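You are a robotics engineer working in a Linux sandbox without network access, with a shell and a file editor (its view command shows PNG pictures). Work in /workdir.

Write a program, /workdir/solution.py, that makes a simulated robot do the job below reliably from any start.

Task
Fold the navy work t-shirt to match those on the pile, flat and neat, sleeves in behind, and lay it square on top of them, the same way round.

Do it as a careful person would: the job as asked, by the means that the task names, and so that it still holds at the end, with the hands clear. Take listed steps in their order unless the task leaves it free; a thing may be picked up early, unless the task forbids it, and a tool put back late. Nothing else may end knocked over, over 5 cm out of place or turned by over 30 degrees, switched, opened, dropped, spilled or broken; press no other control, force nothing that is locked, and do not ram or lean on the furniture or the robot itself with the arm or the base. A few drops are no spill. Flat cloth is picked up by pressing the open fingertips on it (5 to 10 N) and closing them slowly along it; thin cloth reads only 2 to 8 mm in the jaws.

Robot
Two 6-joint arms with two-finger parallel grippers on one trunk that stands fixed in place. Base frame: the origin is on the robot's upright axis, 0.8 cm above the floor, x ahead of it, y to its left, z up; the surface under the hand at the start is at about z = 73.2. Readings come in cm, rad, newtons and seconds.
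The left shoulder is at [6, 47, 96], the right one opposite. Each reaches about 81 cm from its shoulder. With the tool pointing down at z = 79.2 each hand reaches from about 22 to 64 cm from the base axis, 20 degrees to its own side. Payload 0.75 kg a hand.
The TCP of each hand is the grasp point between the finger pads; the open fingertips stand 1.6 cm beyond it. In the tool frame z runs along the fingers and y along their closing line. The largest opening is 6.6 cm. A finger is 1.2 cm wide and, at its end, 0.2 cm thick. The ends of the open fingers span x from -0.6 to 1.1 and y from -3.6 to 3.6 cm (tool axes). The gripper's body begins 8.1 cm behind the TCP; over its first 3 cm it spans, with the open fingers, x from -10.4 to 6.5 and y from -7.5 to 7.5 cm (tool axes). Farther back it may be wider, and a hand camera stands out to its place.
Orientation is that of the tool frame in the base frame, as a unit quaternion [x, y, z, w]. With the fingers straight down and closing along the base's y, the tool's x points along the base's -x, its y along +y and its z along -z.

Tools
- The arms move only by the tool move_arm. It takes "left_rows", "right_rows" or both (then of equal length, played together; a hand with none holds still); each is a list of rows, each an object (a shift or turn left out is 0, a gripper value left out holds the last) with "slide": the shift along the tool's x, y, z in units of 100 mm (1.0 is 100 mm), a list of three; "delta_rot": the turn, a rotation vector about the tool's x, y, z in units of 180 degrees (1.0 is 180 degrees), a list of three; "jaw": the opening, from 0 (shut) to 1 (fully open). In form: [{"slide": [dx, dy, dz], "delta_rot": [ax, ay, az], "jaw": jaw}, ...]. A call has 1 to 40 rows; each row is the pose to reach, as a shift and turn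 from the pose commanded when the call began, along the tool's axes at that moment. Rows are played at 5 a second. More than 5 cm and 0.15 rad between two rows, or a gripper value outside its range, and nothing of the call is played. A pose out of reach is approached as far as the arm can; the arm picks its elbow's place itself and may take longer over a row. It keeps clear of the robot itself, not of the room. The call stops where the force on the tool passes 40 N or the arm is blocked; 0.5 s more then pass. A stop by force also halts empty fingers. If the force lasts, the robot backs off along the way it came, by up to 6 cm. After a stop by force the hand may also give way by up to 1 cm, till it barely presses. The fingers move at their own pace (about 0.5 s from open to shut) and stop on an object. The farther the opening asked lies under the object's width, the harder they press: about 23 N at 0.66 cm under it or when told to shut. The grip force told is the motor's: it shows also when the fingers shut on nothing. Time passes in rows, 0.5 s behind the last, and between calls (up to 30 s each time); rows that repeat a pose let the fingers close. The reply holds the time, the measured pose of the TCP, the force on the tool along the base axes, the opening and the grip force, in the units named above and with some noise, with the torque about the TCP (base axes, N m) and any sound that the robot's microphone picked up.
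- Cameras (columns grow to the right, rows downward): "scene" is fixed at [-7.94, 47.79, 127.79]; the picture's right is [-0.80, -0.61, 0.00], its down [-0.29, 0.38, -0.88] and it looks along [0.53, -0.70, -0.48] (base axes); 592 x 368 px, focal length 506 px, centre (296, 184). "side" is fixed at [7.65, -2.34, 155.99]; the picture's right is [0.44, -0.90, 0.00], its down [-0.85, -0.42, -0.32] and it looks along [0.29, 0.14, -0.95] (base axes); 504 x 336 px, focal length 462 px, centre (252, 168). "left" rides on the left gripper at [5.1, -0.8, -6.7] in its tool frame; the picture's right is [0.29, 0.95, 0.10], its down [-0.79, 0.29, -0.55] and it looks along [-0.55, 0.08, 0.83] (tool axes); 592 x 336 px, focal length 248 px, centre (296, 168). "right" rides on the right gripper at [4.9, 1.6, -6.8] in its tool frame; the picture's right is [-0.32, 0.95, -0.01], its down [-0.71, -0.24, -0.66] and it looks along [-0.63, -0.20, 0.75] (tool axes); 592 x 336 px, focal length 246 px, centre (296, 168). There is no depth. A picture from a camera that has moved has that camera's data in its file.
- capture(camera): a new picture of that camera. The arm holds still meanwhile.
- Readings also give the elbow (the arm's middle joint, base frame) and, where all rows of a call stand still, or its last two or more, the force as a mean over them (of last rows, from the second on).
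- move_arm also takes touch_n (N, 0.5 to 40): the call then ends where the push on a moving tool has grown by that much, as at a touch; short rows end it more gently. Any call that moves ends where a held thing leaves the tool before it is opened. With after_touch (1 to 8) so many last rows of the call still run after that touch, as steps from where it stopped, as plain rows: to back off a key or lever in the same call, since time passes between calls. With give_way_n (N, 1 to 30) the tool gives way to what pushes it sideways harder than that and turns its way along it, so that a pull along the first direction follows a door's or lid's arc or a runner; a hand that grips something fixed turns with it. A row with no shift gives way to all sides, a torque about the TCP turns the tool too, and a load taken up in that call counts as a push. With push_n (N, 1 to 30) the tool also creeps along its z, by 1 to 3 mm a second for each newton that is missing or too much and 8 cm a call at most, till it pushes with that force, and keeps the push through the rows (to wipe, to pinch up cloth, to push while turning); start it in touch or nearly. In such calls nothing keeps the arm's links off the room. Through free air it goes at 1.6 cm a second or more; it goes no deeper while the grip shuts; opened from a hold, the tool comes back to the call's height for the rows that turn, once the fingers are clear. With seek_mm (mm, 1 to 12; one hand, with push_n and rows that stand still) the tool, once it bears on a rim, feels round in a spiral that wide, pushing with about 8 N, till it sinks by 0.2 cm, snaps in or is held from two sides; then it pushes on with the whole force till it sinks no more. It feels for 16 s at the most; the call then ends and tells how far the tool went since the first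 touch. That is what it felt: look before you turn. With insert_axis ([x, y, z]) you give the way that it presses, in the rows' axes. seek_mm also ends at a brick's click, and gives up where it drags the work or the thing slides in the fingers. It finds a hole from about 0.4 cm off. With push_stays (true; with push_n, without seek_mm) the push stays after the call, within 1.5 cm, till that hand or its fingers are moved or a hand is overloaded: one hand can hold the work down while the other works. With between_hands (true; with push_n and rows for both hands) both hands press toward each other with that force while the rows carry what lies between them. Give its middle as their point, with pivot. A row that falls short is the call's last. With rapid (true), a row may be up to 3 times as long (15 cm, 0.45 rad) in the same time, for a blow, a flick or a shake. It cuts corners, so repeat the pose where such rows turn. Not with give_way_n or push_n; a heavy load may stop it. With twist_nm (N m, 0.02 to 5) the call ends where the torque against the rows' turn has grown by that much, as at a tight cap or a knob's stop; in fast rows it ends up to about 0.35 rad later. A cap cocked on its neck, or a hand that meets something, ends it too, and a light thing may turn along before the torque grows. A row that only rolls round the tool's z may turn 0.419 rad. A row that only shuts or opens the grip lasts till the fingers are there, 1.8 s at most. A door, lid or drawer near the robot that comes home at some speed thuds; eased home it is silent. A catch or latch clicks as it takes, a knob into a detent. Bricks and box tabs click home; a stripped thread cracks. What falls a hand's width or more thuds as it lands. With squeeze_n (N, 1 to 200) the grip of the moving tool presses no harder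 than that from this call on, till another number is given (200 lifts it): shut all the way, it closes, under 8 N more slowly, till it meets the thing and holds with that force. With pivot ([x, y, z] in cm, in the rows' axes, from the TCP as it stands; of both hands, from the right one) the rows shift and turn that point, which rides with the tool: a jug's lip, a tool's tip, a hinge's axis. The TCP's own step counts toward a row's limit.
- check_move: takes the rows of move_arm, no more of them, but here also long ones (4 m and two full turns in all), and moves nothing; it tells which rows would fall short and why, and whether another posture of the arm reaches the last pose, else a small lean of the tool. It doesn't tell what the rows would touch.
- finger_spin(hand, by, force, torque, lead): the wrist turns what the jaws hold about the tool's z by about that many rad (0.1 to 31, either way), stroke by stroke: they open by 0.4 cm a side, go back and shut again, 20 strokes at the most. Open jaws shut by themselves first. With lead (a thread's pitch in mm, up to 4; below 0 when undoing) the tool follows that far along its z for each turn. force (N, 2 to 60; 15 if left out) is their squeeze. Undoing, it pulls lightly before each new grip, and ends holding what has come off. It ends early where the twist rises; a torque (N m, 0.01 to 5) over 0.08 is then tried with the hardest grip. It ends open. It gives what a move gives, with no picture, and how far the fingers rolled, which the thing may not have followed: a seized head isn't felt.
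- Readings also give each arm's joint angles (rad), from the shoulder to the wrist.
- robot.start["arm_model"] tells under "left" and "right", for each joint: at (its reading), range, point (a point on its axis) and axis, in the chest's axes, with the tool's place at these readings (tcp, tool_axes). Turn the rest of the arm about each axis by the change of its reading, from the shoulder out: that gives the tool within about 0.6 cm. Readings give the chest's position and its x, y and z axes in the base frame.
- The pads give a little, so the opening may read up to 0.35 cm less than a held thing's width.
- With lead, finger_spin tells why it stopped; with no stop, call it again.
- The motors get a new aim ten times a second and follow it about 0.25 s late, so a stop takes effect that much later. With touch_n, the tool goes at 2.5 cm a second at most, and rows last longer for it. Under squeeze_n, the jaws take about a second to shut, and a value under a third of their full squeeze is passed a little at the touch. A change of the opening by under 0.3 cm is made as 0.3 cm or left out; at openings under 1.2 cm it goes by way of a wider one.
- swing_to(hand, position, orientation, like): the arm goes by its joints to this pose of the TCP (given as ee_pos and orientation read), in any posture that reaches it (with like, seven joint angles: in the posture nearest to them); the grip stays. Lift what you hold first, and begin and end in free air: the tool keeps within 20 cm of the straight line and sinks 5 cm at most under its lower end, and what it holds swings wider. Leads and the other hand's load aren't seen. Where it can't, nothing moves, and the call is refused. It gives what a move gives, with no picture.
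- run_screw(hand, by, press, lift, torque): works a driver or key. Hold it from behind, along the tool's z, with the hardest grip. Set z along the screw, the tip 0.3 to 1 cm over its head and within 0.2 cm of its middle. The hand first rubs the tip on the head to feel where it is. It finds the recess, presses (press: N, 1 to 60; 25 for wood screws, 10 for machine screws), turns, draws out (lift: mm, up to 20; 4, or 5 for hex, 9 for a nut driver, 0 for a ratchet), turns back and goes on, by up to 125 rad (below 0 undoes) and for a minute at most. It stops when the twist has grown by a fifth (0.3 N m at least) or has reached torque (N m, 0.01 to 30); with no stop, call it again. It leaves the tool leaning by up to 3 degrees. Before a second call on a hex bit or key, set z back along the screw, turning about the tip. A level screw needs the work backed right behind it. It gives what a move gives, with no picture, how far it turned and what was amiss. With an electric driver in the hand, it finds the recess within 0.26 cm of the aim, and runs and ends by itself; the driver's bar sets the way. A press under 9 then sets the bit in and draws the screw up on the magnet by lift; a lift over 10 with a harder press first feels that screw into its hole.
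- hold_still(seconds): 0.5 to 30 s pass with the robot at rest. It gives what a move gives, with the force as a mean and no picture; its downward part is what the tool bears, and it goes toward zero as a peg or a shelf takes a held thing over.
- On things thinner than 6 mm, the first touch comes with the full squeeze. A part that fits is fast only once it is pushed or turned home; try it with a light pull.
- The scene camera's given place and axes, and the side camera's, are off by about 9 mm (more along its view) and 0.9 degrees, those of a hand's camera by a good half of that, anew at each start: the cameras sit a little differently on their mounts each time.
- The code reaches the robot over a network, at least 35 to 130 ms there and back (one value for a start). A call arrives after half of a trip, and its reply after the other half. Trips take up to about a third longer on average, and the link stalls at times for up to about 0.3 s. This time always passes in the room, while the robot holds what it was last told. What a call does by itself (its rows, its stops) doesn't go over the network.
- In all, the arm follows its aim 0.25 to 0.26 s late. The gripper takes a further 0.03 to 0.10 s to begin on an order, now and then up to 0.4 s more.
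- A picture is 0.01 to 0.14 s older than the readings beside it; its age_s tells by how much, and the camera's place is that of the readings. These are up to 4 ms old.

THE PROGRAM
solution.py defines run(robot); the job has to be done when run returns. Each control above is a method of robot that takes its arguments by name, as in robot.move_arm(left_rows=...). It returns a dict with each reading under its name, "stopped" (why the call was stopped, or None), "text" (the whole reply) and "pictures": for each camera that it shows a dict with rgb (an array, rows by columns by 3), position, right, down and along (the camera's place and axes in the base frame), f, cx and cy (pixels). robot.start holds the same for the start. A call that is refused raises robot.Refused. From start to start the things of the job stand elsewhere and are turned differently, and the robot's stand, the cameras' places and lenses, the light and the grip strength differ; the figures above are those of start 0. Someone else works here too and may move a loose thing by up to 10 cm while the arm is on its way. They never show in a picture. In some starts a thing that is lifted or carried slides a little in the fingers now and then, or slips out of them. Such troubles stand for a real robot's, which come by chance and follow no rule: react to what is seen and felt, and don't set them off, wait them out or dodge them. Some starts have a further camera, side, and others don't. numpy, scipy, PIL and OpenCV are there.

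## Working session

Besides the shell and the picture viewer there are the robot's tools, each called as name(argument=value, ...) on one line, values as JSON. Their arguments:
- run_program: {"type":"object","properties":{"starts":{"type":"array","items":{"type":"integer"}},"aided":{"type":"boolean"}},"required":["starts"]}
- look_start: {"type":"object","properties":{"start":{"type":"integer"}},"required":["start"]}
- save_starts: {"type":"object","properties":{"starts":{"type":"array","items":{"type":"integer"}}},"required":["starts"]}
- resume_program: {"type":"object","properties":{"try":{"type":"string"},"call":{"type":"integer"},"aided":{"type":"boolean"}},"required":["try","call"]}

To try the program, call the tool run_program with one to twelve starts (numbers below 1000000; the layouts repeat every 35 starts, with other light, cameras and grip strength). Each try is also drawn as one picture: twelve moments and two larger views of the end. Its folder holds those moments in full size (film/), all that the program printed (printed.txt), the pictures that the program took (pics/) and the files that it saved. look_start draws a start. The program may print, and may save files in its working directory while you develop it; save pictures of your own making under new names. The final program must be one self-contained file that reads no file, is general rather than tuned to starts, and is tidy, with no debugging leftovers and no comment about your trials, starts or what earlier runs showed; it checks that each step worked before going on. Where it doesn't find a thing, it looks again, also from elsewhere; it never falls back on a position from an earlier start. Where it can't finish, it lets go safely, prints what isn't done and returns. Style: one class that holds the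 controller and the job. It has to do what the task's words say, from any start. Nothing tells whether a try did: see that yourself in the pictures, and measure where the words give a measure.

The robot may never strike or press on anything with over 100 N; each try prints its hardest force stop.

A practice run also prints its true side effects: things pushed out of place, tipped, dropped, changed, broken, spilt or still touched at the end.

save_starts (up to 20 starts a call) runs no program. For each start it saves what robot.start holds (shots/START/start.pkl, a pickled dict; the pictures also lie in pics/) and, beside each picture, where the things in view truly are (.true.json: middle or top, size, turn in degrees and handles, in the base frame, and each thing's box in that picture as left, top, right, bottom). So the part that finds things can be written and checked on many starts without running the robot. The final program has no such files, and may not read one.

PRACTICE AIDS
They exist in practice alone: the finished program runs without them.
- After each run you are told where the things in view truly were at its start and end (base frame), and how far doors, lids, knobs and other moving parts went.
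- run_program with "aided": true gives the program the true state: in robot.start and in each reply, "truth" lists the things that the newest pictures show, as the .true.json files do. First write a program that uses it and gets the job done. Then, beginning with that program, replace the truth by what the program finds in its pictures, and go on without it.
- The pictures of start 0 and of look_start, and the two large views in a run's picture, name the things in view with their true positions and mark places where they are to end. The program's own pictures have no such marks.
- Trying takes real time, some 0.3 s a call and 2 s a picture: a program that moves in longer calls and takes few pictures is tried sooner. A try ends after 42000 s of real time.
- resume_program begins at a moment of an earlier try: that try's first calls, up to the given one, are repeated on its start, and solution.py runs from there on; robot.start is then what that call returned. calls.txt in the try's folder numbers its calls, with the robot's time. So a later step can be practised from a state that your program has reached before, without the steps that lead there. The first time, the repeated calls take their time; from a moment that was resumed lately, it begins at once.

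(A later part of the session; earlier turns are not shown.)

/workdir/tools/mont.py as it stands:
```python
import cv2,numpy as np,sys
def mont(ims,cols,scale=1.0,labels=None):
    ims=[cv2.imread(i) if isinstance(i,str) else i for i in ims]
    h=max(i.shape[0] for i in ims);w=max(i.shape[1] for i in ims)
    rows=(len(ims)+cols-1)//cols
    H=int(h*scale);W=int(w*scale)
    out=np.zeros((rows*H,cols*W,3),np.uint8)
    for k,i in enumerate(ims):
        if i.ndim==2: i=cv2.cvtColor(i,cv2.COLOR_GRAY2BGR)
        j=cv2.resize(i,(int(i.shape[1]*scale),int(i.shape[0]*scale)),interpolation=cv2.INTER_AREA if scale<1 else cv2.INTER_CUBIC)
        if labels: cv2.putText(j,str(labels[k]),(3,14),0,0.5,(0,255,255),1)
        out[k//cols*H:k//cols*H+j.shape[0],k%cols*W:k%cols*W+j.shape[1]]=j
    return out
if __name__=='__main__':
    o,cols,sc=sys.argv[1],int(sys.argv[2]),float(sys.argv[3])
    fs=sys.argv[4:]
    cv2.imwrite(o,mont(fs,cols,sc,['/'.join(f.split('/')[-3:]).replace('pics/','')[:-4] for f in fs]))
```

View /workdir/view/a.png

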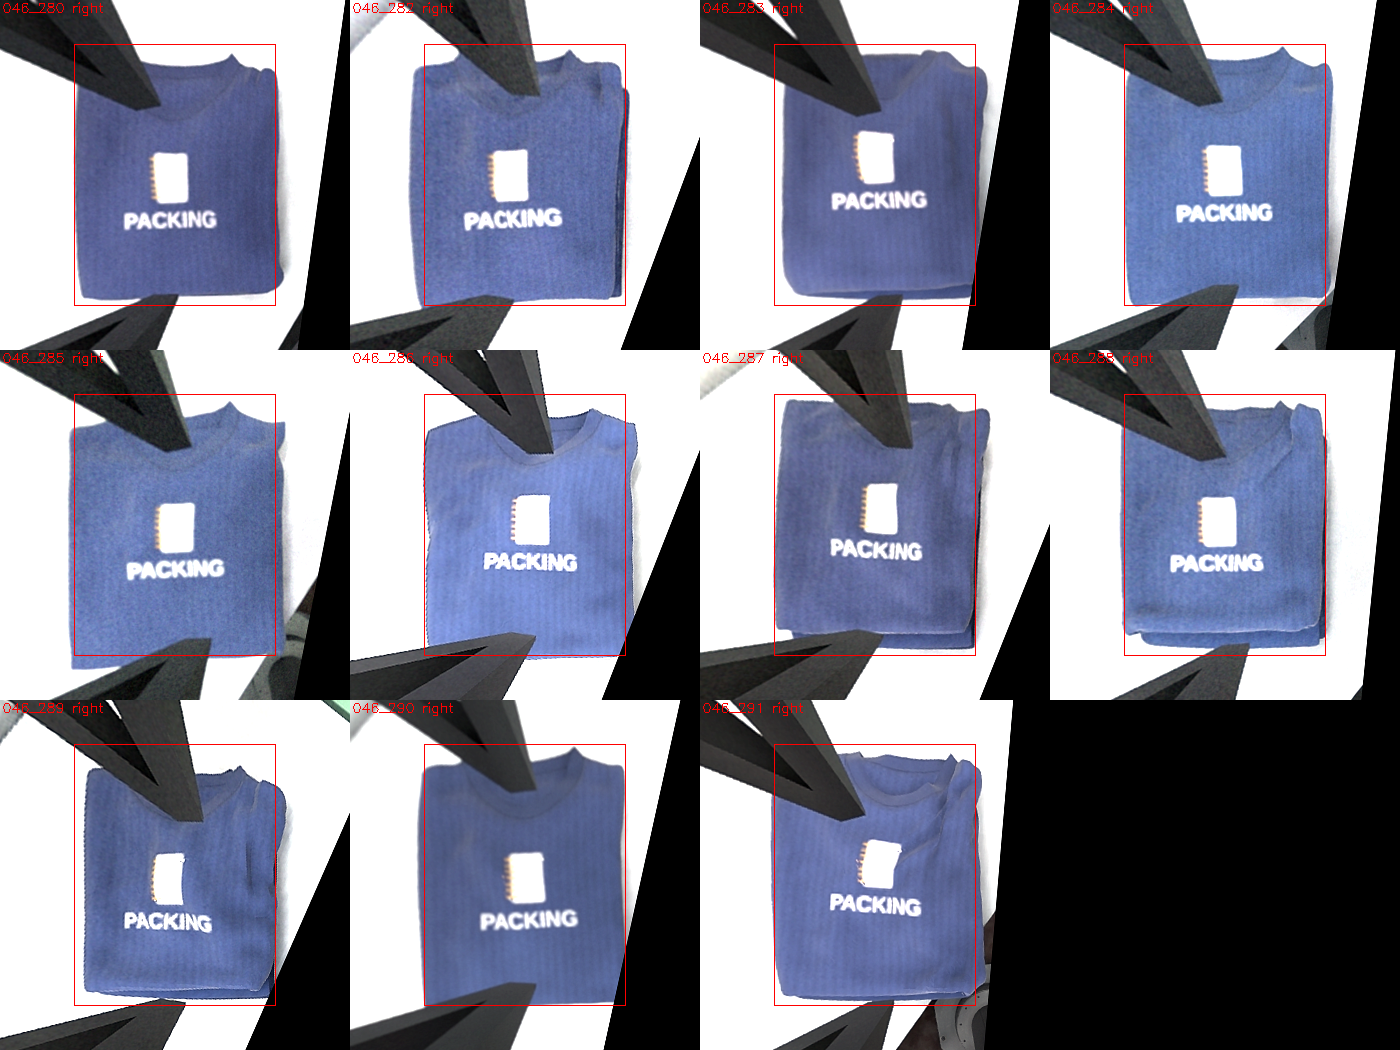

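```bash
cd /workdir && cat src/3_vision.py src/4_find.py; cat tools/sum.sh tools/build.sh
```

```text
    # ---------------------------------------------------------------- seeing

    def shoot(self, camera):
        """A picture, with how the robot's errors bear on the pose of its camera."""
        view = dict(self.robot.capture(camera=camera)['pictures'][camera])
        view['position'] = np.array(view['position'], float)
        view['levers'] = np.zeros((6, len(self.errors)))
        view['levers'][:, ERRORS[camera]] = (levers(camera, *self.reading(camera), view['position'])
                                             if camera in HANDS else FIXED_DOUBT)
        self.keep(view, camera)  #D
        return view

    def look(self, spots, height=40.):
        """Pictures from above. spots: for each hand the place that it is to see."""
        goals = {}
        for h, spot in spots.items():
            way = np.asarray(spot, float) - SHOULDER[h][:2]
            for lean in (15., 10., 5., 0., -6., -12.):
                out = np.linalg.norm(way) + 5 - lean / 6 - height * np.tan(np.radians(24 - lean))
                tip = np.r_[offset(SHOULDER[h], bearing(way), np.clip(out, 26, 46)), self.table + height - 8]
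                tip[0] = max(tip[0], 27)
                axes = attitude(bearing(way), lean, bearing(way) + 180)
                if strain(h, tip, axes[None], self.table)[0] == 0:
                    break
            goals[h], self.yaw[h] = [(tip, axes)], bearing(way)
        self.glide(goals, jaw=1, hold=1)
        return [self.shoot(h) for h in spots]

    def search(self, find, *sights):
        """Looks at these spots, and then from elsewhere, till find has what it seeks. Gives the views and its result."""
        views = []
        for ahead, out in ((0, 0), (-8, 6), (7, -6)):
            for spots in sights:
                views += self.look({h: np.add(spot, (ahead, out * SIDE[h])) for h, spot in spots.items()})
            try:
                return views, find(views)
            except Setback as trouble:
                failure = trouble
                log('SEARCH', trouble)  #D
        raise failure

    def flatten(self, view, image, height):
        """Draws an image of a view onto the chart, as if all that it shows lay at that height."""
        change = view['levers'] @ self.errors
        axes = Rotation.from_rotvec(change[:3]).apply([view['right'], view['down'], view['along']])
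        lens = np.array([[view['f'], 0, view['cx']], [0, view['f'], view['cy']], [0, 0, 1]])
        plane = np.c_[[CELL, 0, 0], [0, CELL, 0], np.r_[ORIGIN, self.table + height] - view['position'] - change[3:]]
        return cv2.warpPerspective(image, lens @ axes @ plane, CHART, flags=cv2.INTER_LINEAR | cv2.WARP_INVERSE_MAP)

    def colours(self, view, height):
        """Charts of where one view shows navy cloth, and where something light: the table, or the print."""
        rgb = self.flatten(view, cv2.GaussianBlur(np.float32(view['rgb']), (0, 0), 0.7), height)
        some = rgb[::6, ::6].reshape(-1, 3)
        some = some[some.min(1) > 0]
        if len(some) < 50:
            return np.zeros((2, *rgb.shape[:2]), bool)
        white = np.median(some[some.min(1) >= max(np.percentile(some.min(1), (92, 99.3)) * (1, 0.75))], 0)
        red, green, blue = cv2.split(rgb / white + np.float32(0.03))
        navy = np.uint8((blue > 1.3 * red) & (blue > 1.2 * green))
        navy = cv2.dilate(cv2.morphologyEx(navy, cv2.MORPH_OPEN, disk(CELL)), disk(CELL)) > 0
        return navy, green > 0.6

    def chart(self, views, height=0.4):
        """Charts of the cloth, of the bare table round it and of the light print on it, as the views agree on them."""
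        navy, light = np.any([self.colours(view, height) for view in views], 0)
        cloth = cv2.morphologyEx(np.uint8(navy), cv2.MORPH_CLOSE, disk(0.6)) > 0
        cloth = ndimage.binary_fill_holes(cloth & ~light)
        self.show(views, height, cloth, light)  #D
        return cloth, light & ~cloth, light & cloth

    def has_moved(self, views, spots):
        """Whether the hands' cameras now show the cloth round these spots elsewhere than the views did."""
        cloth, bare, _ = self.chart(views)
        for h, (place, _) in spots.items():
            navy, light = self.colours(self.shoot(h), 0.4)
            clash = cv2.erode(np.uint8(cloth & light & ~navy | bare & navy), disk(1.2))
            near = np.linalg.norm(places(clash) - place, axis=1) < 6
            log('moved', h, near.sum(), 'depth %.1f' % max([0, *sample(CELL * ndimage.distance_transform_edt(cloth & light | bare & navy), place + np.argwhere(disk(6)) * CELL - 6)]))  #D
            if near.any():
                return True
        return False

    def landmarks(self, view):
        """Marks on the cloth that can be found again in other views: chart places, rays as read, descriptions."""
        grey = np.log(self.flatten(view, np.float32(view['rgb']).mean(2), 3) + 12)
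        grey = np.uint8(np.clip(128 + 170 * (grey - cv2.GaussianBlur(grey, (0, 0), 12)), 0, 255))
        near = cv2.morphologyEx(np.uint8(self.colours(view, 3)[0]), cv2.MORPH_CLOSE, np.ones((31, 31)))
        sift = cv2.SIFT_create(600, contrastThreshold=0.02)
        marks = {k.pt: cv2.KeyPoint(*k.pt, k.size, 0, k.response, k.octave)
                 for k in sift.detect(grey, cv2.dilate(near, disk(0.4)))}
        if len(marks) < 6:
            return None
        marks, looks = sift.compute(grey, list(marks.values()))
        spots = ORIGIN + CELL * np.array([k.pt for k in marks])
        rays = np.c_[spots, np.full(len(spots), self.table + 3)] - view['position']
        return spots, rays / np.linalg.norm(rays, axis=1)[:, None], np.sqrt(looks / looks.sum(1)[:, None])

    def calibrate(self, views):
        """Finds the errors of arms and cameras, and a first table height, by making the views' rays meet."""
        self.errors[:] = 0
        found = [(i, marks) for i, marks in enumerate(map(self.landmarks, views)) if marks]
        pairs = []
        for (i, (spots_i, rays_i, looks_i)), (j, (spots_j, rays_j, looks_j)) in itertools.combinations(found, 2):
            unlike = np.sqrt(np.maximum(2 - 2 * looks_i @ looks_j.T, 0))
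            unlike[np.linalg.norm(spots_i[:, None] - spots_j, axis=2) > 14] = 9
            match, (best, second) = unlike.argmin(1), np.sort(unlike, 1)[:, :2].T
            good = np.flatnonzero((best < np.minimum(0.78 * second, 0.5)) & (best == unlike.min(0)[match]))
            if len(good) >= 6:
                pairs += [(i, j, rays_i[k], rays_j[match[k]]) for k in good[::max(1, len(good) // 30)]]
        if len(pairs) < 200:
            return False
        i, j, rays_i, rays_j = map(np.array, zip(*pairs))
        effects, cameras = np.array([v['levers'] for v in views]), np.array([v['position'] for v in views])

        def meet(errors):
            change = effects @ errors
            turns, eyes = Rotation.from_rotvec(change[:, :3]), cameras + change[:, 3:]
            a, b, base = turns[i].apply(rays_i), turns[j].apply(rays_j), eyes[j] - eyes[i]
            normal, off_a, off_b = np.cross(a, b), np.cross(base, a), np.cross(base, b)
            miss = (normal * base).sum(1) / np.sqrt((off_a ** 2 + off_b ** 2).sum(1))
            return miss, eyes[i, 2] + a[:, 2] * (off_b * normal).sum(1) / (normal ** 2).sum(1)

        def costs(errors, scale):
            miss = meet(errors)[0] / scale
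            return np.r_[np.sign(miss) * np.sqrt(2 * np.log1p(miss ** 2 / 2)), errors]

        for scale in (0.05, 0.015, 0.004):
            self.errors = least_squares(costs, self.errors, args=(scale,), max_nfev=25).x
        miss, z = meet(self.errors)
        self.table = np.percentile(z[abs(miss) < 0.005], 10) - 0.6
        self.aim = {h: self.amend(h, self.sent[h], 1) for h in HANDS}
        log('calibrated', len(miss), 'inliers %.2f' % np.mean(abs(miss) < 0.008), 'z', np.percentile(z[abs(miss) < 0.005], [5, 10, 50]))  #D
        return np.mean(abs(miss) < 0.008) > 0.75

    @staticmethod
    def outline(mask):
        """The border of the largest patch of a chart, counterclockwise, a point each CELL."""
        contours = cv2.findContours(np.uint8(mask), cv2.RETR_EXTERNAL, cv2.CHAIN_APPROX_NONE)[0]
        border = max(contours, key=cv2.contourArea, default=())
        if len(border) < 200:
            raise Setback('the cloth is not in sight')
        line = ORIGIN + CELL * border[::1 if cv2.contourArea(border, True) > 0 else -1, 0]
        line = ndimage.gaussian_filter1d(line, 1, axis=0, mode='wrap')
        run = np.r_[0, np.cumsum(np.linalg.norm(np.diff(line, axis=0), axis=1))]
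        return np.transpose([np.interp(np.arange(0, run[-1], CELL), run, c) for c in line.T])

    @staticmethod
    def corners(line, bare, least):
        """The indices at which an outline turns outward by at least that angle, with bare table round it."""
        span = int(1.6 / CELL)
        before, after = line - np.roll(line, span, 0), np.roll(line, -span, 0) - line
        turn = wrap(bearing(after.T) - bearing(before.T))
        peaks = np.flatnonzero((turn > least) & (turn == ndimage.maximum_filter1d(turn, 2 * span, mode='wrap')))
        clear = sample(cv2.dilate(np.uint8(bare), disk(1.4)), line)
        return [k for k in peaks if clear.take(range(k - span, k + span), mode='wrap').mean() > 0.85]

    @staticmethod
    def patches(cloth):
        """The separate things in a chart of cloth, also where they touch, the largest first."""
        cores, count = ndimage.label(ndimage.distance_transform_edt(cloth) > 9 / CELL)
        nearest = ndimage.distance_transform_edt(cores == 0, return_distances=False, return_indices=True)
        owner = cores[tuple(nearest)] * ndimage.binary_propagation(cores, mask=cloth)
        return sorted((owner == k + 1 for k in range(count)), key=np.sum, reverse=True)

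    # ---------------------------------------------------------------- finding

    def find_edge(self, views):
        """The table's near edge, as x over y."""
        cloth, bare, _ = self.chart(views, 0)
        top = cv2.morphologyEx(np.uint8(cloth | bare), cv2.MORPH_CLOSE, disk(1))
        line = self.outline(cv2.morphologyEx(top, cv2.MORPH_OPEN, disk(3)))
        ys = [y for y in range(-40, 41, 2) if np.any(abs(line[:, 1] - y) < 0.5)]
        near = np.float32([(line[abs(line[:, 1] - y) < 0.5, 0].min(), y) for y in ys])
        dx, dy, x, y = cv2.fitLine(near, cv2.DIST_L1, 0, 0.01, 0.01).ravel()
        return np.poly1d([dx / dy, x - y * dx / dy])

    @staticmethod
    def badge(marks):
        """The middle of the largest solid patch of print, if there is one."""
        labels, count = ndimage.label(cv2.morphologyEx(np.uint8(marks), cv2.MORPH_OPEN, disk(1.6)))
        return places(max((labels == k + 1 for k in range(count)), key=np.sum)).mean(0) if count else None

    def measure_pile(self, views):
        """Finds the pile, the printed patch that is all but a rectangle, and takes its measures."""
        cloth, _, marks = self.chart(views, 2.5)
        for patch in self.patches(cloth):
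            points, badge = places(patch), self.badge(marks & patch)
            middle, size, angle = cv2.minAreaRect(np.float32(points))
            if badge is None or len(points) * CELL ** 2 < 0.82 * np.prod(size) or not 1.1 < max(size) / min(size) < 1.6:
                continue
            angle += 90 * (size[0] < size[1])
            angle += 180 * ((places(marks & patch).mean(0) - badge) @ heading(angle) > 0)
            band = abs((points - middle) @ heading(angle)) < 10
            self.size = np.array([max(size), band.sum() * CELL ** 2 / 20])
            self.pile = np.array(middle), wrap(angle)
            self.print = local(places(marks & patch)[::12], *self.pile)
            log('pile', self.pile, self.size, local(badge, *self.pile), len(self.print))  #D
            return
        raise Setback('the pile is not in sight')

    @staticmethod
    def match(terms, middle, angle, spin=2.):
        """The pose, near the given one, at which sets of points cover most of their charts, and that sum of shares."""
        terms = [(cv2.GaussianBlur(np.float32(chart), (0, 0), 2), points) for chart, points in terms]
        for step, count in ((0.8, 18), (0.15, 8)):
            grid = middle + step * np.array(list(itertools.product(range(-count, count + 1), repeat=2)))
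            fits = []
            for a in angle + spin * step * np.arange(-count, count + 1):
                turn = np.array([heading(a), heading(a + 90)])
                score = sum(sample(chart, grid[:, None] + points @ turn).mean(1) for chart, points in terms)
                fits.append((score.max(), a, grid[score.argmax()]))
            fit, angle, middle = max(fits, key=lambda f: f[0])
        return middle, angle, fit

    def match_pile(self, views, middle, angle, height=2.5):
        """The pose, near the given one, at which the pile's rim and print fit the pictures best, and how well."""
        cloth, bare, marks = self.chart(views, height)
        t = np.linspace(-0.85, 0.85, 12)
        rim = np.concatenate([np.c_[t, 0 * t + s][:, ::d] for s in (-1, 1) for d in (1, -1)])
        outward = np.trunc(rim)
        rim = rim * self.size / 2
        collar = outward[:, 0] > 0
        inner = np.r_[rim - outward * np.where(collar, 4.5, 0.6)[:, None], rim * 0.5]
        middle, angle, fit = self.match([(bare, rim + outward * 0.6), (cloth - 2. * bare - 1, inner), (marks, self.print)], middle, angle)
        self.dots([offset(middle, angle, *(self.size / 2 * s)) for s in ((1, 1), (1, -1), (-1, -1), (-1, 1))], closed=True)  #D
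        return middle, angle, fit

    def beside_pile(self, cloth, margin=2.):
        """A chart of cloth without the pile."""
        corners = [offset(*self.pile, *((self.size / 2 + margin) * s)) for s in ((1, 1), (1, -1), (-1, -1), (-1, 1))]
        labels, _ = ndimage.label(cv2.fillConvexPoly(np.uint8(cloth), np.int32((corners - ORIGIN) / CELL), 0))
        return labels == 1 + np.bincount(labels.ravel(), minlength=2)[1:].argmax()

    def hem_corners(self, views):
        """The two corners of the heap that lie toward the robot, far apart: for each hand its own."""
        cloth, bare, _ = self.chart(views)
        line = self.outline(self.beside_pile(cloth))
        x, y = places(np.ones_like(bare)).T
        corners = line[self.corners(line, bare | (x < self.edge(y) + 0.5).reshape(bare.shape), 42)]
        self.dots(corners, (0, 255, 255))  #D
        pairs = [(a, b) for a, b in itertools.permutations(corners, 2)
                 if HEM / 2 < np.linalg.norm(a - b) < HEM + 2 and abs(bearing(a - b) - 90) < 70
                 and max((line - a) @ heading(bearing(a - b) + 90)) < 6]
        if not pairs:
            raise Setback('the corners of the hem are not in sight')
        return dict(zip(HANDS, min(pairs, key=lambda pair: sum(p[0] - self.edge(p[1]) for p in pair)
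                                   - 0.7 * np.linalg.norm(pair[0] - pair[1]))))

    def waist(self, views, corners):
        """On the shirt laid with its hem flat: where the fold across meets each side. corners are guesses."""
        cloth, bare, _ = self.chart(views)
        shirt = self.beside_pile(cloth, 0.5)
        rim = np.array([(0, y) for y in np.arange(-0.9, 1, 0.1)] + [(-x, y) for x in np.arange(0.05, 1, 0.1) for y in (-1, 1)])
        outer, inner = (rim * (HEM_TO_FOLD, HEM / 2 + gap) + (gap, 0) for gap in (1.5, -2))
        middle, _, fit = self.match([(bare, outer), (shirt, inner)], (corners['left'] + corners['right']) / 2,
                                    axis := bearing(corners['left'] - corners['right']) - 90, 0.7)
        log('waist fit %.2f' % fit, middle - (corners['left'] + corners['right']) / 2)  #D
        line, ends = self.outline(shirt), {}
        for h in HANDS:
            ahead, out = (local(line, middle, axis) * (1, SIDE[h]) - (0, HEM / 2)).T
            hem = ahead[(abs(ahead) < 6) & (abs(out + 5.5) < 3)]
            side = out[(abs(ahead + HEM_TO_FOLD - 5) < 5) & (abs(out) < 7)]
            if fit < 1.4 or min(len(hem), len(side)) < 15:
                raise Setback('the lower half of the shirt does not lie flat')
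            ends[h] = offset(middle, axis, np.median(hem) - HEM_TO_FOLD, (HEM / 2 + np.median(side) - 2.2) * SIDE[h])
        self.dots(ends.values())  #D
        return ends

    def shoulder(self, views, neck, axis):
        """On the shirt folded in half: where the left fold starts, near the shoulder. neck and axis are guesses."""
        cloth, bare, marks = self.chart(views)
        shirt = self.beside_pile(cloth, 0.5)
        middle, angle, fit = self.match([(marks & shirt, self.print)], offset(neck, axis, 18), axis + 180, 0.7)
        if fit < 0.3:
            raise Setback('the print is not in sight')
        line = self.outline(shirt)
        tip = offset(middle, angle, self.size[0] / 2 + 0.5, -COLLAR / 2)
        tips = [p for p in line[self.corners(line, bare, 30)] if np.linalg.norm(p - tip) < 4]
        log('shoulder: print', middle, 'axis %.1f fit %.2f' % (angle - 180, fit), 'tips', [local(p, middle, angle) for p in tips])  #D
        tip = min(tips, key=lambda p: np.linalg.norm(p - tip), default=tip)
        axis = bearing(middle - tip) + np.degrees(np.arctan(COLLAR / (self.size[0] + 1)))
        spot = offset(tip, axis, 8, (self.size[1] - COLLAR) / 2 - 0.3)
        self.dots([middle, tip, spot]); log('shoulder: tip', tip, 'axis %.1f' % axis, spot)  #D
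        return spot

    def fold_end(self, views, corner):
        """On the shirt folded in half: where the left fold ends, near the far edge. corner is a guess."""
        cloth, bare, _ = self.chart(views)
        line = self.outline(cloth)
        ends = [k for k in self.corners(line, bare, 30) if np.linalg.norm(line[k] - corner) < 12]
        if not ends:
            raise Setback('the corner of the fold is not in sight')
        end = max(ends, key=lambda k: line[k] @ heading(55))
        fold = line.take(range(end, end - int(20 / CELL), -1), 0, mode='wrap')
        k = np.argmax(np.linalg.norm(fold - line[end], axis=1) > (HEM - self.size[1]) / 2 + 1.7)
        spot = offset(fold[k], bearing(fold[k + 25] - fold[k - 25]) + 90, -1.2)
        self.dots([line[end], spot]); log('fold end', line[end], spot)  #D
        return spot

#!/bin/bash
# sum.sh RUN : key lines, edges, packet picture
cd /workdir; S=$(ls -d runs/$1_start* | sed 's/.*start//' | sort -n)
for s in $S; do echo -n "#$s "; grep -h '^VAR {.[a-z]\|^PINCH\|^span\|^inspect\|^SEARCH\|^TROUBLE\|^table\|^moved [a-z]* [1-9]\|Error' runs/$1_start$s/log.txt | tr -d "'{}:,()[]" | sed 's/left //; s/right //; s/\([0-9]\.[0-9][0-9]\)[0-9]*/\1/g; s/PINCH \(...\)[a-z]*/\1/; s/^table.*edge *[^ ]* */edge /; s/\(0\.[0-9]*\) \([0-9]*\)\.[0-9]\b/\1\/\2/g; s/^span [^ ]*/len/; s/inspect beyond\( [^ ]*\).*/bey\1/' | tr '\n' ';'; echo; done
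python3 tools/edges.py $1 | cut -c1-${W:-82}
python3 tools/pk.py ${C:-4} $(for s in $S; do echo $1_$s:check:right:0; done)
#!/bin/bash
# build.sh [final]
cd /workdir
if [ "$1" = final ]; then cat src/[1-8]_*.py | grep -v '#D$' > solution.py; else cat src/[1-9]_*.py > solution.py; fi
cat src/[1-9]_*.py > /workdir/tools/dbg.py
python3 -m py_compile solution.py
```

```bash
cd /workdir && cat tools/h.py | head -40; ls runs/046_start288 runs/046_start288/* | head -60; grep -v '^  *move\|^move' runs/046_start281/log.txt | cut -c1-220 | tail -40
```

```text
import sys;sys.path.insert(0,'/workdir/tools')
from crop import *
from mont import mont
# views of a box round the pile / hanging shirt from the fixed cameras
def proj(v,P):
    ch=v['levers']@v['me']['errors'];ax=Rotation.from_rotvec(ch[:3]).apply([v['right'],v['down'],v['along']]);q=(np.array(P)-v['position']-ch[3:])@ax.T
    return q[:,:2]/q[:,2:]*v['f']+[v['cx'],v['cy']]
ims=[];lab=[]
for s in sys.argv[3:]:
    r,st,c,i=s.split(':');V=load(r.replace('_','_start'),st,[c])
    if not V: continue
    v=V[int(i)];m=v['me'];im=np.float32(v['rgb'][...,::-1]);im=np.uint8(255*np.clip(im/np.percentile(im,97),0,1)**0.6)
    ims.append(cv2.resize(im,(560,350)));lab.append(s)
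cv2.imwrite('/workdir/view/a.png',mont(ims,int(sys.argv[1]),float(sys.argv[2]),lab))
runs/046_start288/c01_survey.png
runs/046_start288/c02_survey.png
runs/046_start288/c03_survey.png
runs/046_start288/c04_spread.png
runs/046_start288/c05_spread.png
runs/046_start288/c06_half.png
runs/046_start288/c07_half.png
runs/046_start288/c08_sides.png
runs/046_start288/c09_sides.png
runs/046_start288/c10_fetch.png
runs/046_start288/c11_fetch.png
runs/046_start288/c12_fetch.png
runs/046_start288/c13_fetch.png
runs/046_start288/c14_sides.png
runs/046_start288/c15_sides.png
runs/046_start288/c16_check.png
runs/046_start288/c17_return.png
runs/046_start288/c18_return.png
runs/046_start288/c19_return.png
runs/046_start288/calls.txt
runs/046_start288/film.png
runs/046_start288/log.txt
runs/046_start288/printed.txt
runs/046_start288/solution.py

runs/046_start288:
c01_survey.png
c02_survey.png
c03_survey.png
c04_spread.png
c05_spread.png
c06_half.png
c07_half.png
c08_sides.png
c09_sides.png
c10_fetch.png
c11_fetch.png
c12_fetch.png
c13_fetch.png
c14_sides.png
c15_sides.png
c16_check.png
c17_return.png
c18_return.png
c19_return.png
calls.txt
film
film.png
log.txt
pics
printed.txt
solution.py
v

runs/046_start288/film:
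00_0s.png
01_16s.png
02_36s.png
03_67s.png
04_88s.png
=== room t=42.8 real=45 #44
draw (array([ 59.74, -39.08]), np.float64(7.125016689300537)) [ 47.   -43.02]
[ 46 t=44.7 #45] | r [ 50.4 -41.6 14.1] e=[-0.7 0.1 -0.6] ln=0 F=[-4 0 0] w=3.97/0
[ 47 t=45.7 #46] | r [ 50.8 -41.6 5.7] e=[-0.3 0.1 0. ] ln=0 F=[0 0 1] w=3.97/0
[ 48 t=46.9 #47] | r [ 51. -41.7 3.8] e=[-0.3 0.1 -0.1] ln=0 F=[-2 -1 6] w=3.97/0
[ 52 t=49.0 #48] | r [ 38. -45.6 3.7] e=[ 0.5 0.3 -0.1] ln=0 F=[4 2 6] w=3.97/0
[ 54 t=50.4 #49] | r [ 36.7 -45.8 13. ] e=[-0.8 0.2 -1. ] ln=0 F=[ 0 0 -2] w=3.97/0
[ 55 t=52.2 #50] | r [ 35.4 -46. 35.3] e=[-0.4 0. -0.7] ln=15 F=[-3 0 -2] w=6.59/0
pile [ 46.85 -43.02] 5.8 fit 1.37
truth pile [47.5, -42.5, 77.1] 8.0 low 47.9 -42.7 75.1 5.0
=== spread t=52.2 real=56 #51
[ 57 t=55.2 #52] | l [34.5 19.1 31.1] e=[-0.1 0.2 -0.9] ln=10 F=[-4 3 -2] w=6.59/0 | r [ 34.4 -19. 31. ] e=[-0.2 -0.5 -1. ] ln=10 F=[-3 -4 -3] w=6.59/0
[ 59 t=56.9 #55] | l [36.2 28.3 31. ] e=[ 0.2 0.1 -1. ] ln=15 F=[ 4 -3 3] w=6.59/0 | r [ 33.1 -10.3 31.3] e=[-0.1 -0.3 -0.7] ln=10 F=[-4 -6 -4] w=6.59/0
corners {'left': array([35.47, 21.73]), 'right': array([31.88, -7.02])}
truth centre=[46.6,5.2,75.9] corners=[[56.0,-9.1,75.4],[56.7,29.1,74.4],[34.6,22.6,74.6],[38.4,-14.7,75.1]] top_z=81.0 own_corners=[[31.0,-6.8,74.4],[34.6,22.6,74.6],[57.9,26.7,74.6],[45.4,-13.8,76.6]] lies_open=0.32 nec
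[ 61 t=59.5 #58] | l [36.1 21.7 11. ] e=[0.1 0.4 0. ] ln=0 F=[2 0 1] w=4.0/0 | r [32.6 -7.1 10.7] e=[ 0.1 -0.4 -0.3] ln=0 F=[1 1 2] w=3.97/0
[ 66 t=61.0 #61] | l [36. 21.6 2.1] e=[0. 0.3 0.1] ln=0 F=[ 2 -1 1] w=4.0/0 | r [32.5 -7.4 1.9] e=[ 0. -0.6 -0.1] ln=0 F=[1 1 1] w=3.97/0
[ 87 t=62.3 #62] | l [35.8 21.5 -0. ] e=[-0.2 0.4 -0.2] ln=0 F=[-1 0 2] w=4.0/0 | r [32.4 -6.9 0.2] e=[-0.1 -0.6 0. ] ln=0 F=[-2 -5 7] w=3.97/0
[ 98 t=63.1 #63] | l [35.9 21.4 -0.1] e=[-0.1 0.3 0.2] ln=0 F=[-3 3 12] w=3.97/0
[ 119 t=64.3 #64] | l [35.9 21.1 -0.1] e=[-0.1 -0. 0.3] ln=0 F=[-1 2 11] w=0.22/33 | r [32.4 -6.7 0.2] e=[-0.1 -0.4 0. ] ln=0 F=[-3 -5 7] w=0.19/33
[ 142 t=65.6 #65] | l [35.4 21.6 1.4] e=[-0.6 0.5 -1.2] ln=0 F=[ 2 -1 -3] w=0.22/33 | r [31.9 -7.4 1.1] e=[-0.6 -1.1 -2.1] ln=0 F=[ 0 -1 -2] w=0.19/33
PINCH spread 0 {'left': (0.22, 32.7), 'right': (0.19, 33.1)}
[ 222 t=70.7 #66] | l [32.5 30. 71.4] e=[ 0.7 -0.1 -0.6] ln=70 F=[ 2 -2 6] w=0.19/33 | r [ 28.8 -13.4 70.5] e=[ 0.8 0.7 -1.5] ln=74 F=[-1 -2 -5] w=0.19/33
[ 253 t=73.3 #67] stopped in row 8 (right hand): the held thing left the tool; the commanded pose is now the measured one | l [32.3 30.1 60. ] e=[-43. 3.7 58. ] ln=40 F=[ 2 -2 3] w=0.16/33 | r [ 28.2 -14.1 60.1] e=[-43.2
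TROUBLE a move ended early (stopped in row 8 (right hand): the held thing left the tool; the commanded pose is now the measured one)
[ 282 t=75.8 #71] | l [32.3 30. 59.7] e=[ 0. -0.1 -0.2] ln=36 F=[-1 -1 1] w=0.16/33 | r [ 28. -14.1 60. ] e=[-0.2 0. -0.1] ln=44 F=[-1 -2 -4] w=0.0/25
[ 339 t=79.7 #72] | l [44.7 29.6 3.3] e=[-0.3 -0.4 0.3] ln=0 F=[-2 0 1] w=0.16/33 | r [ 44.8 -13.7 3. ] e=[-0.2 0.4 0. ] ln=0 F=[-4 -4 1] w=0.0/26
[ 372 t=81.5 #73] | l [44.4 30.2 9.8] e=[-0.6 0.1 -1.2] ln=0 F=[-1 -1 -3] w=2.97/0 | r [ 44.6 -13.9 9.7] e=[-0.4 0.2 -1.3] ln=0 F=[-1 0 -2] w=3.0/0
[ 392 t=84.6 #74] | l [32.3 30.2 29.1] e=[ 0.3 0.2 -0.9] ln=0 F=[ 0 1 -2] w=6.56/0 | r [ 32.1 -29.7 29.7] e=[ 0.1 0.3 -0.3] ln=0 F=[2 2 1] w=6.59/0
=== return t=84.6 real=392 #74
stroke (array([ 46.85, -43.02]), np.float64(5.825016689300537)) (array([ 59.74, -39.08]), np.float64(7.125016689300537)) [ 29.3  -48.47   5.83  42.32 -44.93   7.13]
[ 394 t=87.5 #75] | r [ 24.5 -48.3 1.7] e=[ 0.2 0.7 -0. ] ln=8 F=[-1 -1 1] w=6.59/0
[ 398 t=90.1 #76] | r [ 42.8 -44.7 2.1] e=[-0.1 0.2 0.4] ln=0 F=[-9 -3 14] w=6.59/0
[ 400 t=92.0 #77] | r [ 37.3 -45.1 17.1] e=[-0. 0.4 -0.9] ln=0 F=[-1 1 -3] w=6.59/0
[ 401 t=93.8 #78] | r [ 45.7 -43. 35.7] e=[ 0.2 -0.2 -0.3] ln=10 F=[-5 -1 -5] w=6.59/0
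pile [ 60.04 -39.58] 5.2 fit 1.15
truth pile [61.4, -39.2, 77.1] 9.0 low 61.1 -39.5 75.1 6.0
[ 403 t=95.6 #80] | l [32.3 30.2 29.2] e=[ 0.3 0.2 -0.8] ln=0 F=[ 0 0 -2] w=6.56/0 | r [ 46.1 -42.9 35.3] e=[ 0.6 -0.2 -0.7] ln=0 F=[5 1 2] w=6.59/0
[ 404 t=97.4 #81] | l [32.3 30.2 29.2] e=[ 0.3 0.2 -0.8] ln=0 F=[ 0 0 -2] w=6.56/0 | r [ 32.4 -29.6 29.8] e=[ 0.4 0.4 -0.2] ln=0 F=[3 2 2] w=6.59/0
truth centre=[26.8,32.1,3.4] corners=[[39.5,26.0,1.1],[30.2,43.7,3.5],[14.0,38.9,0.3],[23.2,14.4,0.7]] top_z=11.0 own_corners=[[35.5,19.5,0.9],[19.1,33.0,3.7],[26.4,38.5,0.4],[36.5,25.8,0.3]] lies_open=0.15 neck=[28.9,33
```

```bash
cd /workdir && cat src/9_debug.py
```

```text
import os, pickle, time, traceback, json
np.set_printoptions(precision=2, suppress=True, linewidth=160)
LIVE = '/runs/' in os.getcwd() or 'mock' in os.getcwd()
LOG = open('log.txt', 'w') if LIVE else None
def log(*a): print(*a, file=LOG, flush=True)
START = int(os.getcwd().split('start')[-1].split('_')[0]) if 'start' in os.getcwd() else -1
_V = json.load(open('/workdir/src/var.json')) if os.path.exists('/workdir/src/var.json') else {}
VAR = {**_V.get('all', {}), **_V.get(str(START), {})}
def var(name, default): return VAR.get(name, default)


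class Tap:
    def __init__(s, robot): s.r = robot; s.start = robot.start; s.Refused = robot.Refused; s.n = 0; s.things = {}; s.see(robot.start)
    def see(s, r):
        for t in sorted(r.get('truth') or [], key=lambda t: t.get('centre', [0, 0, 0])[2]): s.things[t['name'][:4]] = t
        low = sorted([t for t in r.get('truth') or [] if t['name'][:4] == 'fold'], key=lambda t: t['centre'][2])
        if len(low) > 1: s.things['low'] = low[0]
    def __getattr__(s, k):
        def f(**kw):
            r = getattr(s.r, k)(**kw); s.n += 1; s.see(r); return r
        return f


class Debug(ShirtFolder):
    def __init__(s, robot):
        s.t0 = time.time(); s.views = []; s.nshow = 0; s.stage = ''; s.im = None; s.out = ''
        super().__init__(Tap(robot))
    def mark(s, name):
        s.stage = name; log(f'=== {name} t={s.state["time_s"]:.1f} real={time.time()-s.t0:.0f} #{s.robot.n}')
        if var('stop', '') == name: raise KeyboardInterrupt
    def rep(s, what, hands):
        o = f"[{time.time()-s.t0:5.0f} t={s.state['time_s']:.1f} #{s.robot.n}] {s.state['stopped'] or ''}"
        for h in hands:
            o += f" | {h[0]} {(s.tip(h)-s.table*UP).round(1)} e={(-s.lag(h)).round(1)} ln={np.degrees(np.arccos(min(1,-s.aim[h][1][2,2]))):.0f} F={np.round(s.state[h+'_force']).astype(int)} w={s.state[h+'_gripper_width']}/{s.state[h+'_grip_force']:.0f}"
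        log(' '.join(o.split()))
    def keep(s, view, cam):
        view.update(cam=cam, n=s.robot.n, stage=s.stage, things=dict(s.robot.things))
        os.makedirs('v', exist_ok=True)
        pickle.dump(dict(view={k: v for k, v in view.items() if k != 'rgb'}, me={k: v for k, v in vars(s).items() if k not in ('robot', 'state', 'views', 'im')}), open(f'v/{s.robot.n:03d}_{cam}.pkl', 'wb'))
    def spy(s, *cams):
        for c in cams or ('side',):
            if c in s.robot.start['pictures']: s.shoot(c)
    def truth(s, shirt=1):
        t = s.robot.things.get('navy', {}) if shirt else {}; p = s.robot.things.get('fold', {})
        log('truth', *[f'{k}={t[k]}'.replace(', ', ',') for k in t if k not in ('name', 'box')], 'pile', p.get('centre'), p.get('yaw', -90) + 90, 'low', *s.robot.things.get('low', {}).get('centre', ()), s.robot.things.get('low', {}).get('yaw', -90) + 90)
    def show(s, views, height, cloth, light):
        S = W = 0
        for v in views[-4:]:
            im = s.flatten(v, np.float32(v['rgb']), height); n, l = s.colours(v, height)
            if l.sum() < 50: continue
            w = (n | l) / (1 + (((np.indices(n.shape)[::-1].transpose(1, 2, 0) * CELL + ORIGIN - v['position'][:2]) ** 2).sum(2) / 200)) ** 6 + 1e-9 * (im.sum(2) > 0)
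            S = S + im / np.median(im[l][::9], 0) * w[..., None]; W = W + w
        im = np.uint8(255 * np.clip(1.5 * S / (W + 1e-20)[..., None], 0, 1))[..., ::-1].copy()
        im[cloth & ~ndimage.binary_erosion(cloth)] = (0, 200, 0)
        s.im = im; s.nshow += 1; s.dots([])
    def dots(s, pts, colour=(0, 0, 255), closed=False):
        P = [tuple(np.rint((np.asarray(p)[:2] - ORIGIN) / CELL).astype(int).tolist()) for p in pts]
        if closed: cv2.polylines(s.im, [np.array(P)], True, colour, 1)
        else:
            for p in P: cv2.circle(s.im, p, 2, colour, -1)
        cv2.imwrite(f'{s.out}c{s.nshow:02d}_{s.stage}.png', s.im.transpose(1, 0, 2)[::-1, ::-1])


def run(robot):
    job = Debug(robot); log('VAR', VAR)
    try: job.run()
    except KeyboardInterrupt: pass
    except Exception: log(traceback.format_exc()); raise
```

```bash
cd /workdir; cat tools/cm.py; cat tools/half.py; ls tools
```

```text
# cm.py out run pattern x0 x1 y0 y1 scale cols starts...  : montage of crops of the chart pictures
import sys,glob,cv2,numpy as np
sys.path.insert(0,'/workdir/tools')
from mont import mont
out,run,pat=sys.argv[1:4];x0,x1,y0,y1,sc=map(float,sys.argv[4:9]);cols=int(sys.argv[9])
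ims=[];lab=[]
for s in sys.argv[10:]:
  for p in pat.split(','):
    p,_,k=p.partition(':')
    f=sorted(glob.glob(f'/workdir/runs/{run}_start{s}/c*_{p}.png'))
    if not f: continue
    im=cv2.imread(f[int(k or 0)])
    r0=int(440-(x1-6)/.2);r1=int(440-(x0-6)/.2);c0=int(750-(y1+80)/.2);c1=int(750-(y0+80)/.2)
    ims.append(im[max(r0,0):r1,max(c0,0):c1]);lab.append(s+' '+p)
cv2.imwrite(out,mont(ims,cols,sc,lab))
import sys,re,glob,json,pickle,numpy as np
R=[]
for r in sys.argv[1:]:
  for f in sorted(glob.glob(f'/workdir/runs/{r}_start*/log.txt')):
    t=open(f).read()
    if '\nspan' not in t: continue
    V=[pickle.load(open(p,'rb'))['view'] for p in sorted(glob.glob(f[:-7]+'v/*.pkl'))];V=[v for v in V if v['stage']=='half']
    a=np.array(V[3]['things']['navy']['own_corners']);n=V[-1]['things']['navy'];b=np.array(n['own_corners'])
    h=t.split('=== half')[-1].split('=== sides')[0].split('\n');k=[i for i,l in enumerate(h) if l.startswith('PINCH')][-1]
    T=lambda l:[np.array(x.split(),float) for x in re.findall(r'\| [lr] \[([^\]]*)\]',l)]
    tips=T(h[[i for i,l in enumerate(h) if l.startswith('PINCH')][0]-2]);up=T(h[k+1]);tab=float(re.search(r'\ntable (\S+)',t)[1])
    if n['top_z']<100: continue
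    d=[np.sqrt(np.linalg.norm(a[1-i,:2]-tips[i][:2])**2-2.2**2) for i in (0,1)];g=[up[i][2]+tab-b[1-i,2] for i in (0,1)]
    R.append((float(re.findall(r'span (\d+\.\d)',t)[0])+(0 if r>='040' else float((re.findall(r"'win': ([\d.]+)",t)or[2.5])[0])-.8),f[14:-8].replace('start',''),*d,*g,(up[0][2]+up[1][2])/2+tab-n['neck'][2],re.sub(r'\.\d\b|[^0-9. ]','',h[k][12:])))
print('len  run  flat l r | hang hem l r neck')
for x in sorted(R):print('%.1f %7s %.1f %.1f | %.1f %.1f %.1f%s'%x)
ba.py
ba2.py
bl.py
build.sh
cm.py
crop.py
dbg.py
drag.py
ed.py
edges.py
geo.py
h.py
half.py
hemd.py
jaw.py
last.sh
lg.sh
mk.sh
mock.py
mock_extra.py
mont.py
near.py
off.py
pk.py
raw.py
reg.py
res.py
slips.py
st.py
sum.sh
tips.py
tru.py
tv.py
v.py
z.py
zoom.py
```

```bash
cd /workdir && python3 tools/half.py 045 046; python3 tools/cm.py view/a.png 046 half:0 10 85 -35 45 0.85 4 288 289 280 287 284 285 291 282
```

```text
Traceback (most recent call last):
  File "/workdir/tools/half.py", line 13, in <module>
    d=[np.sqrt(np.linalg.norm(a[1-i,:2]-tips[i][:2])**2-2.2**2) for i in (0,1)];g=[up[i][2]+tab-b[1-i,2] for i in (0,1)]
                                                                                   ~~^^^
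IndexError: list index out of range
```

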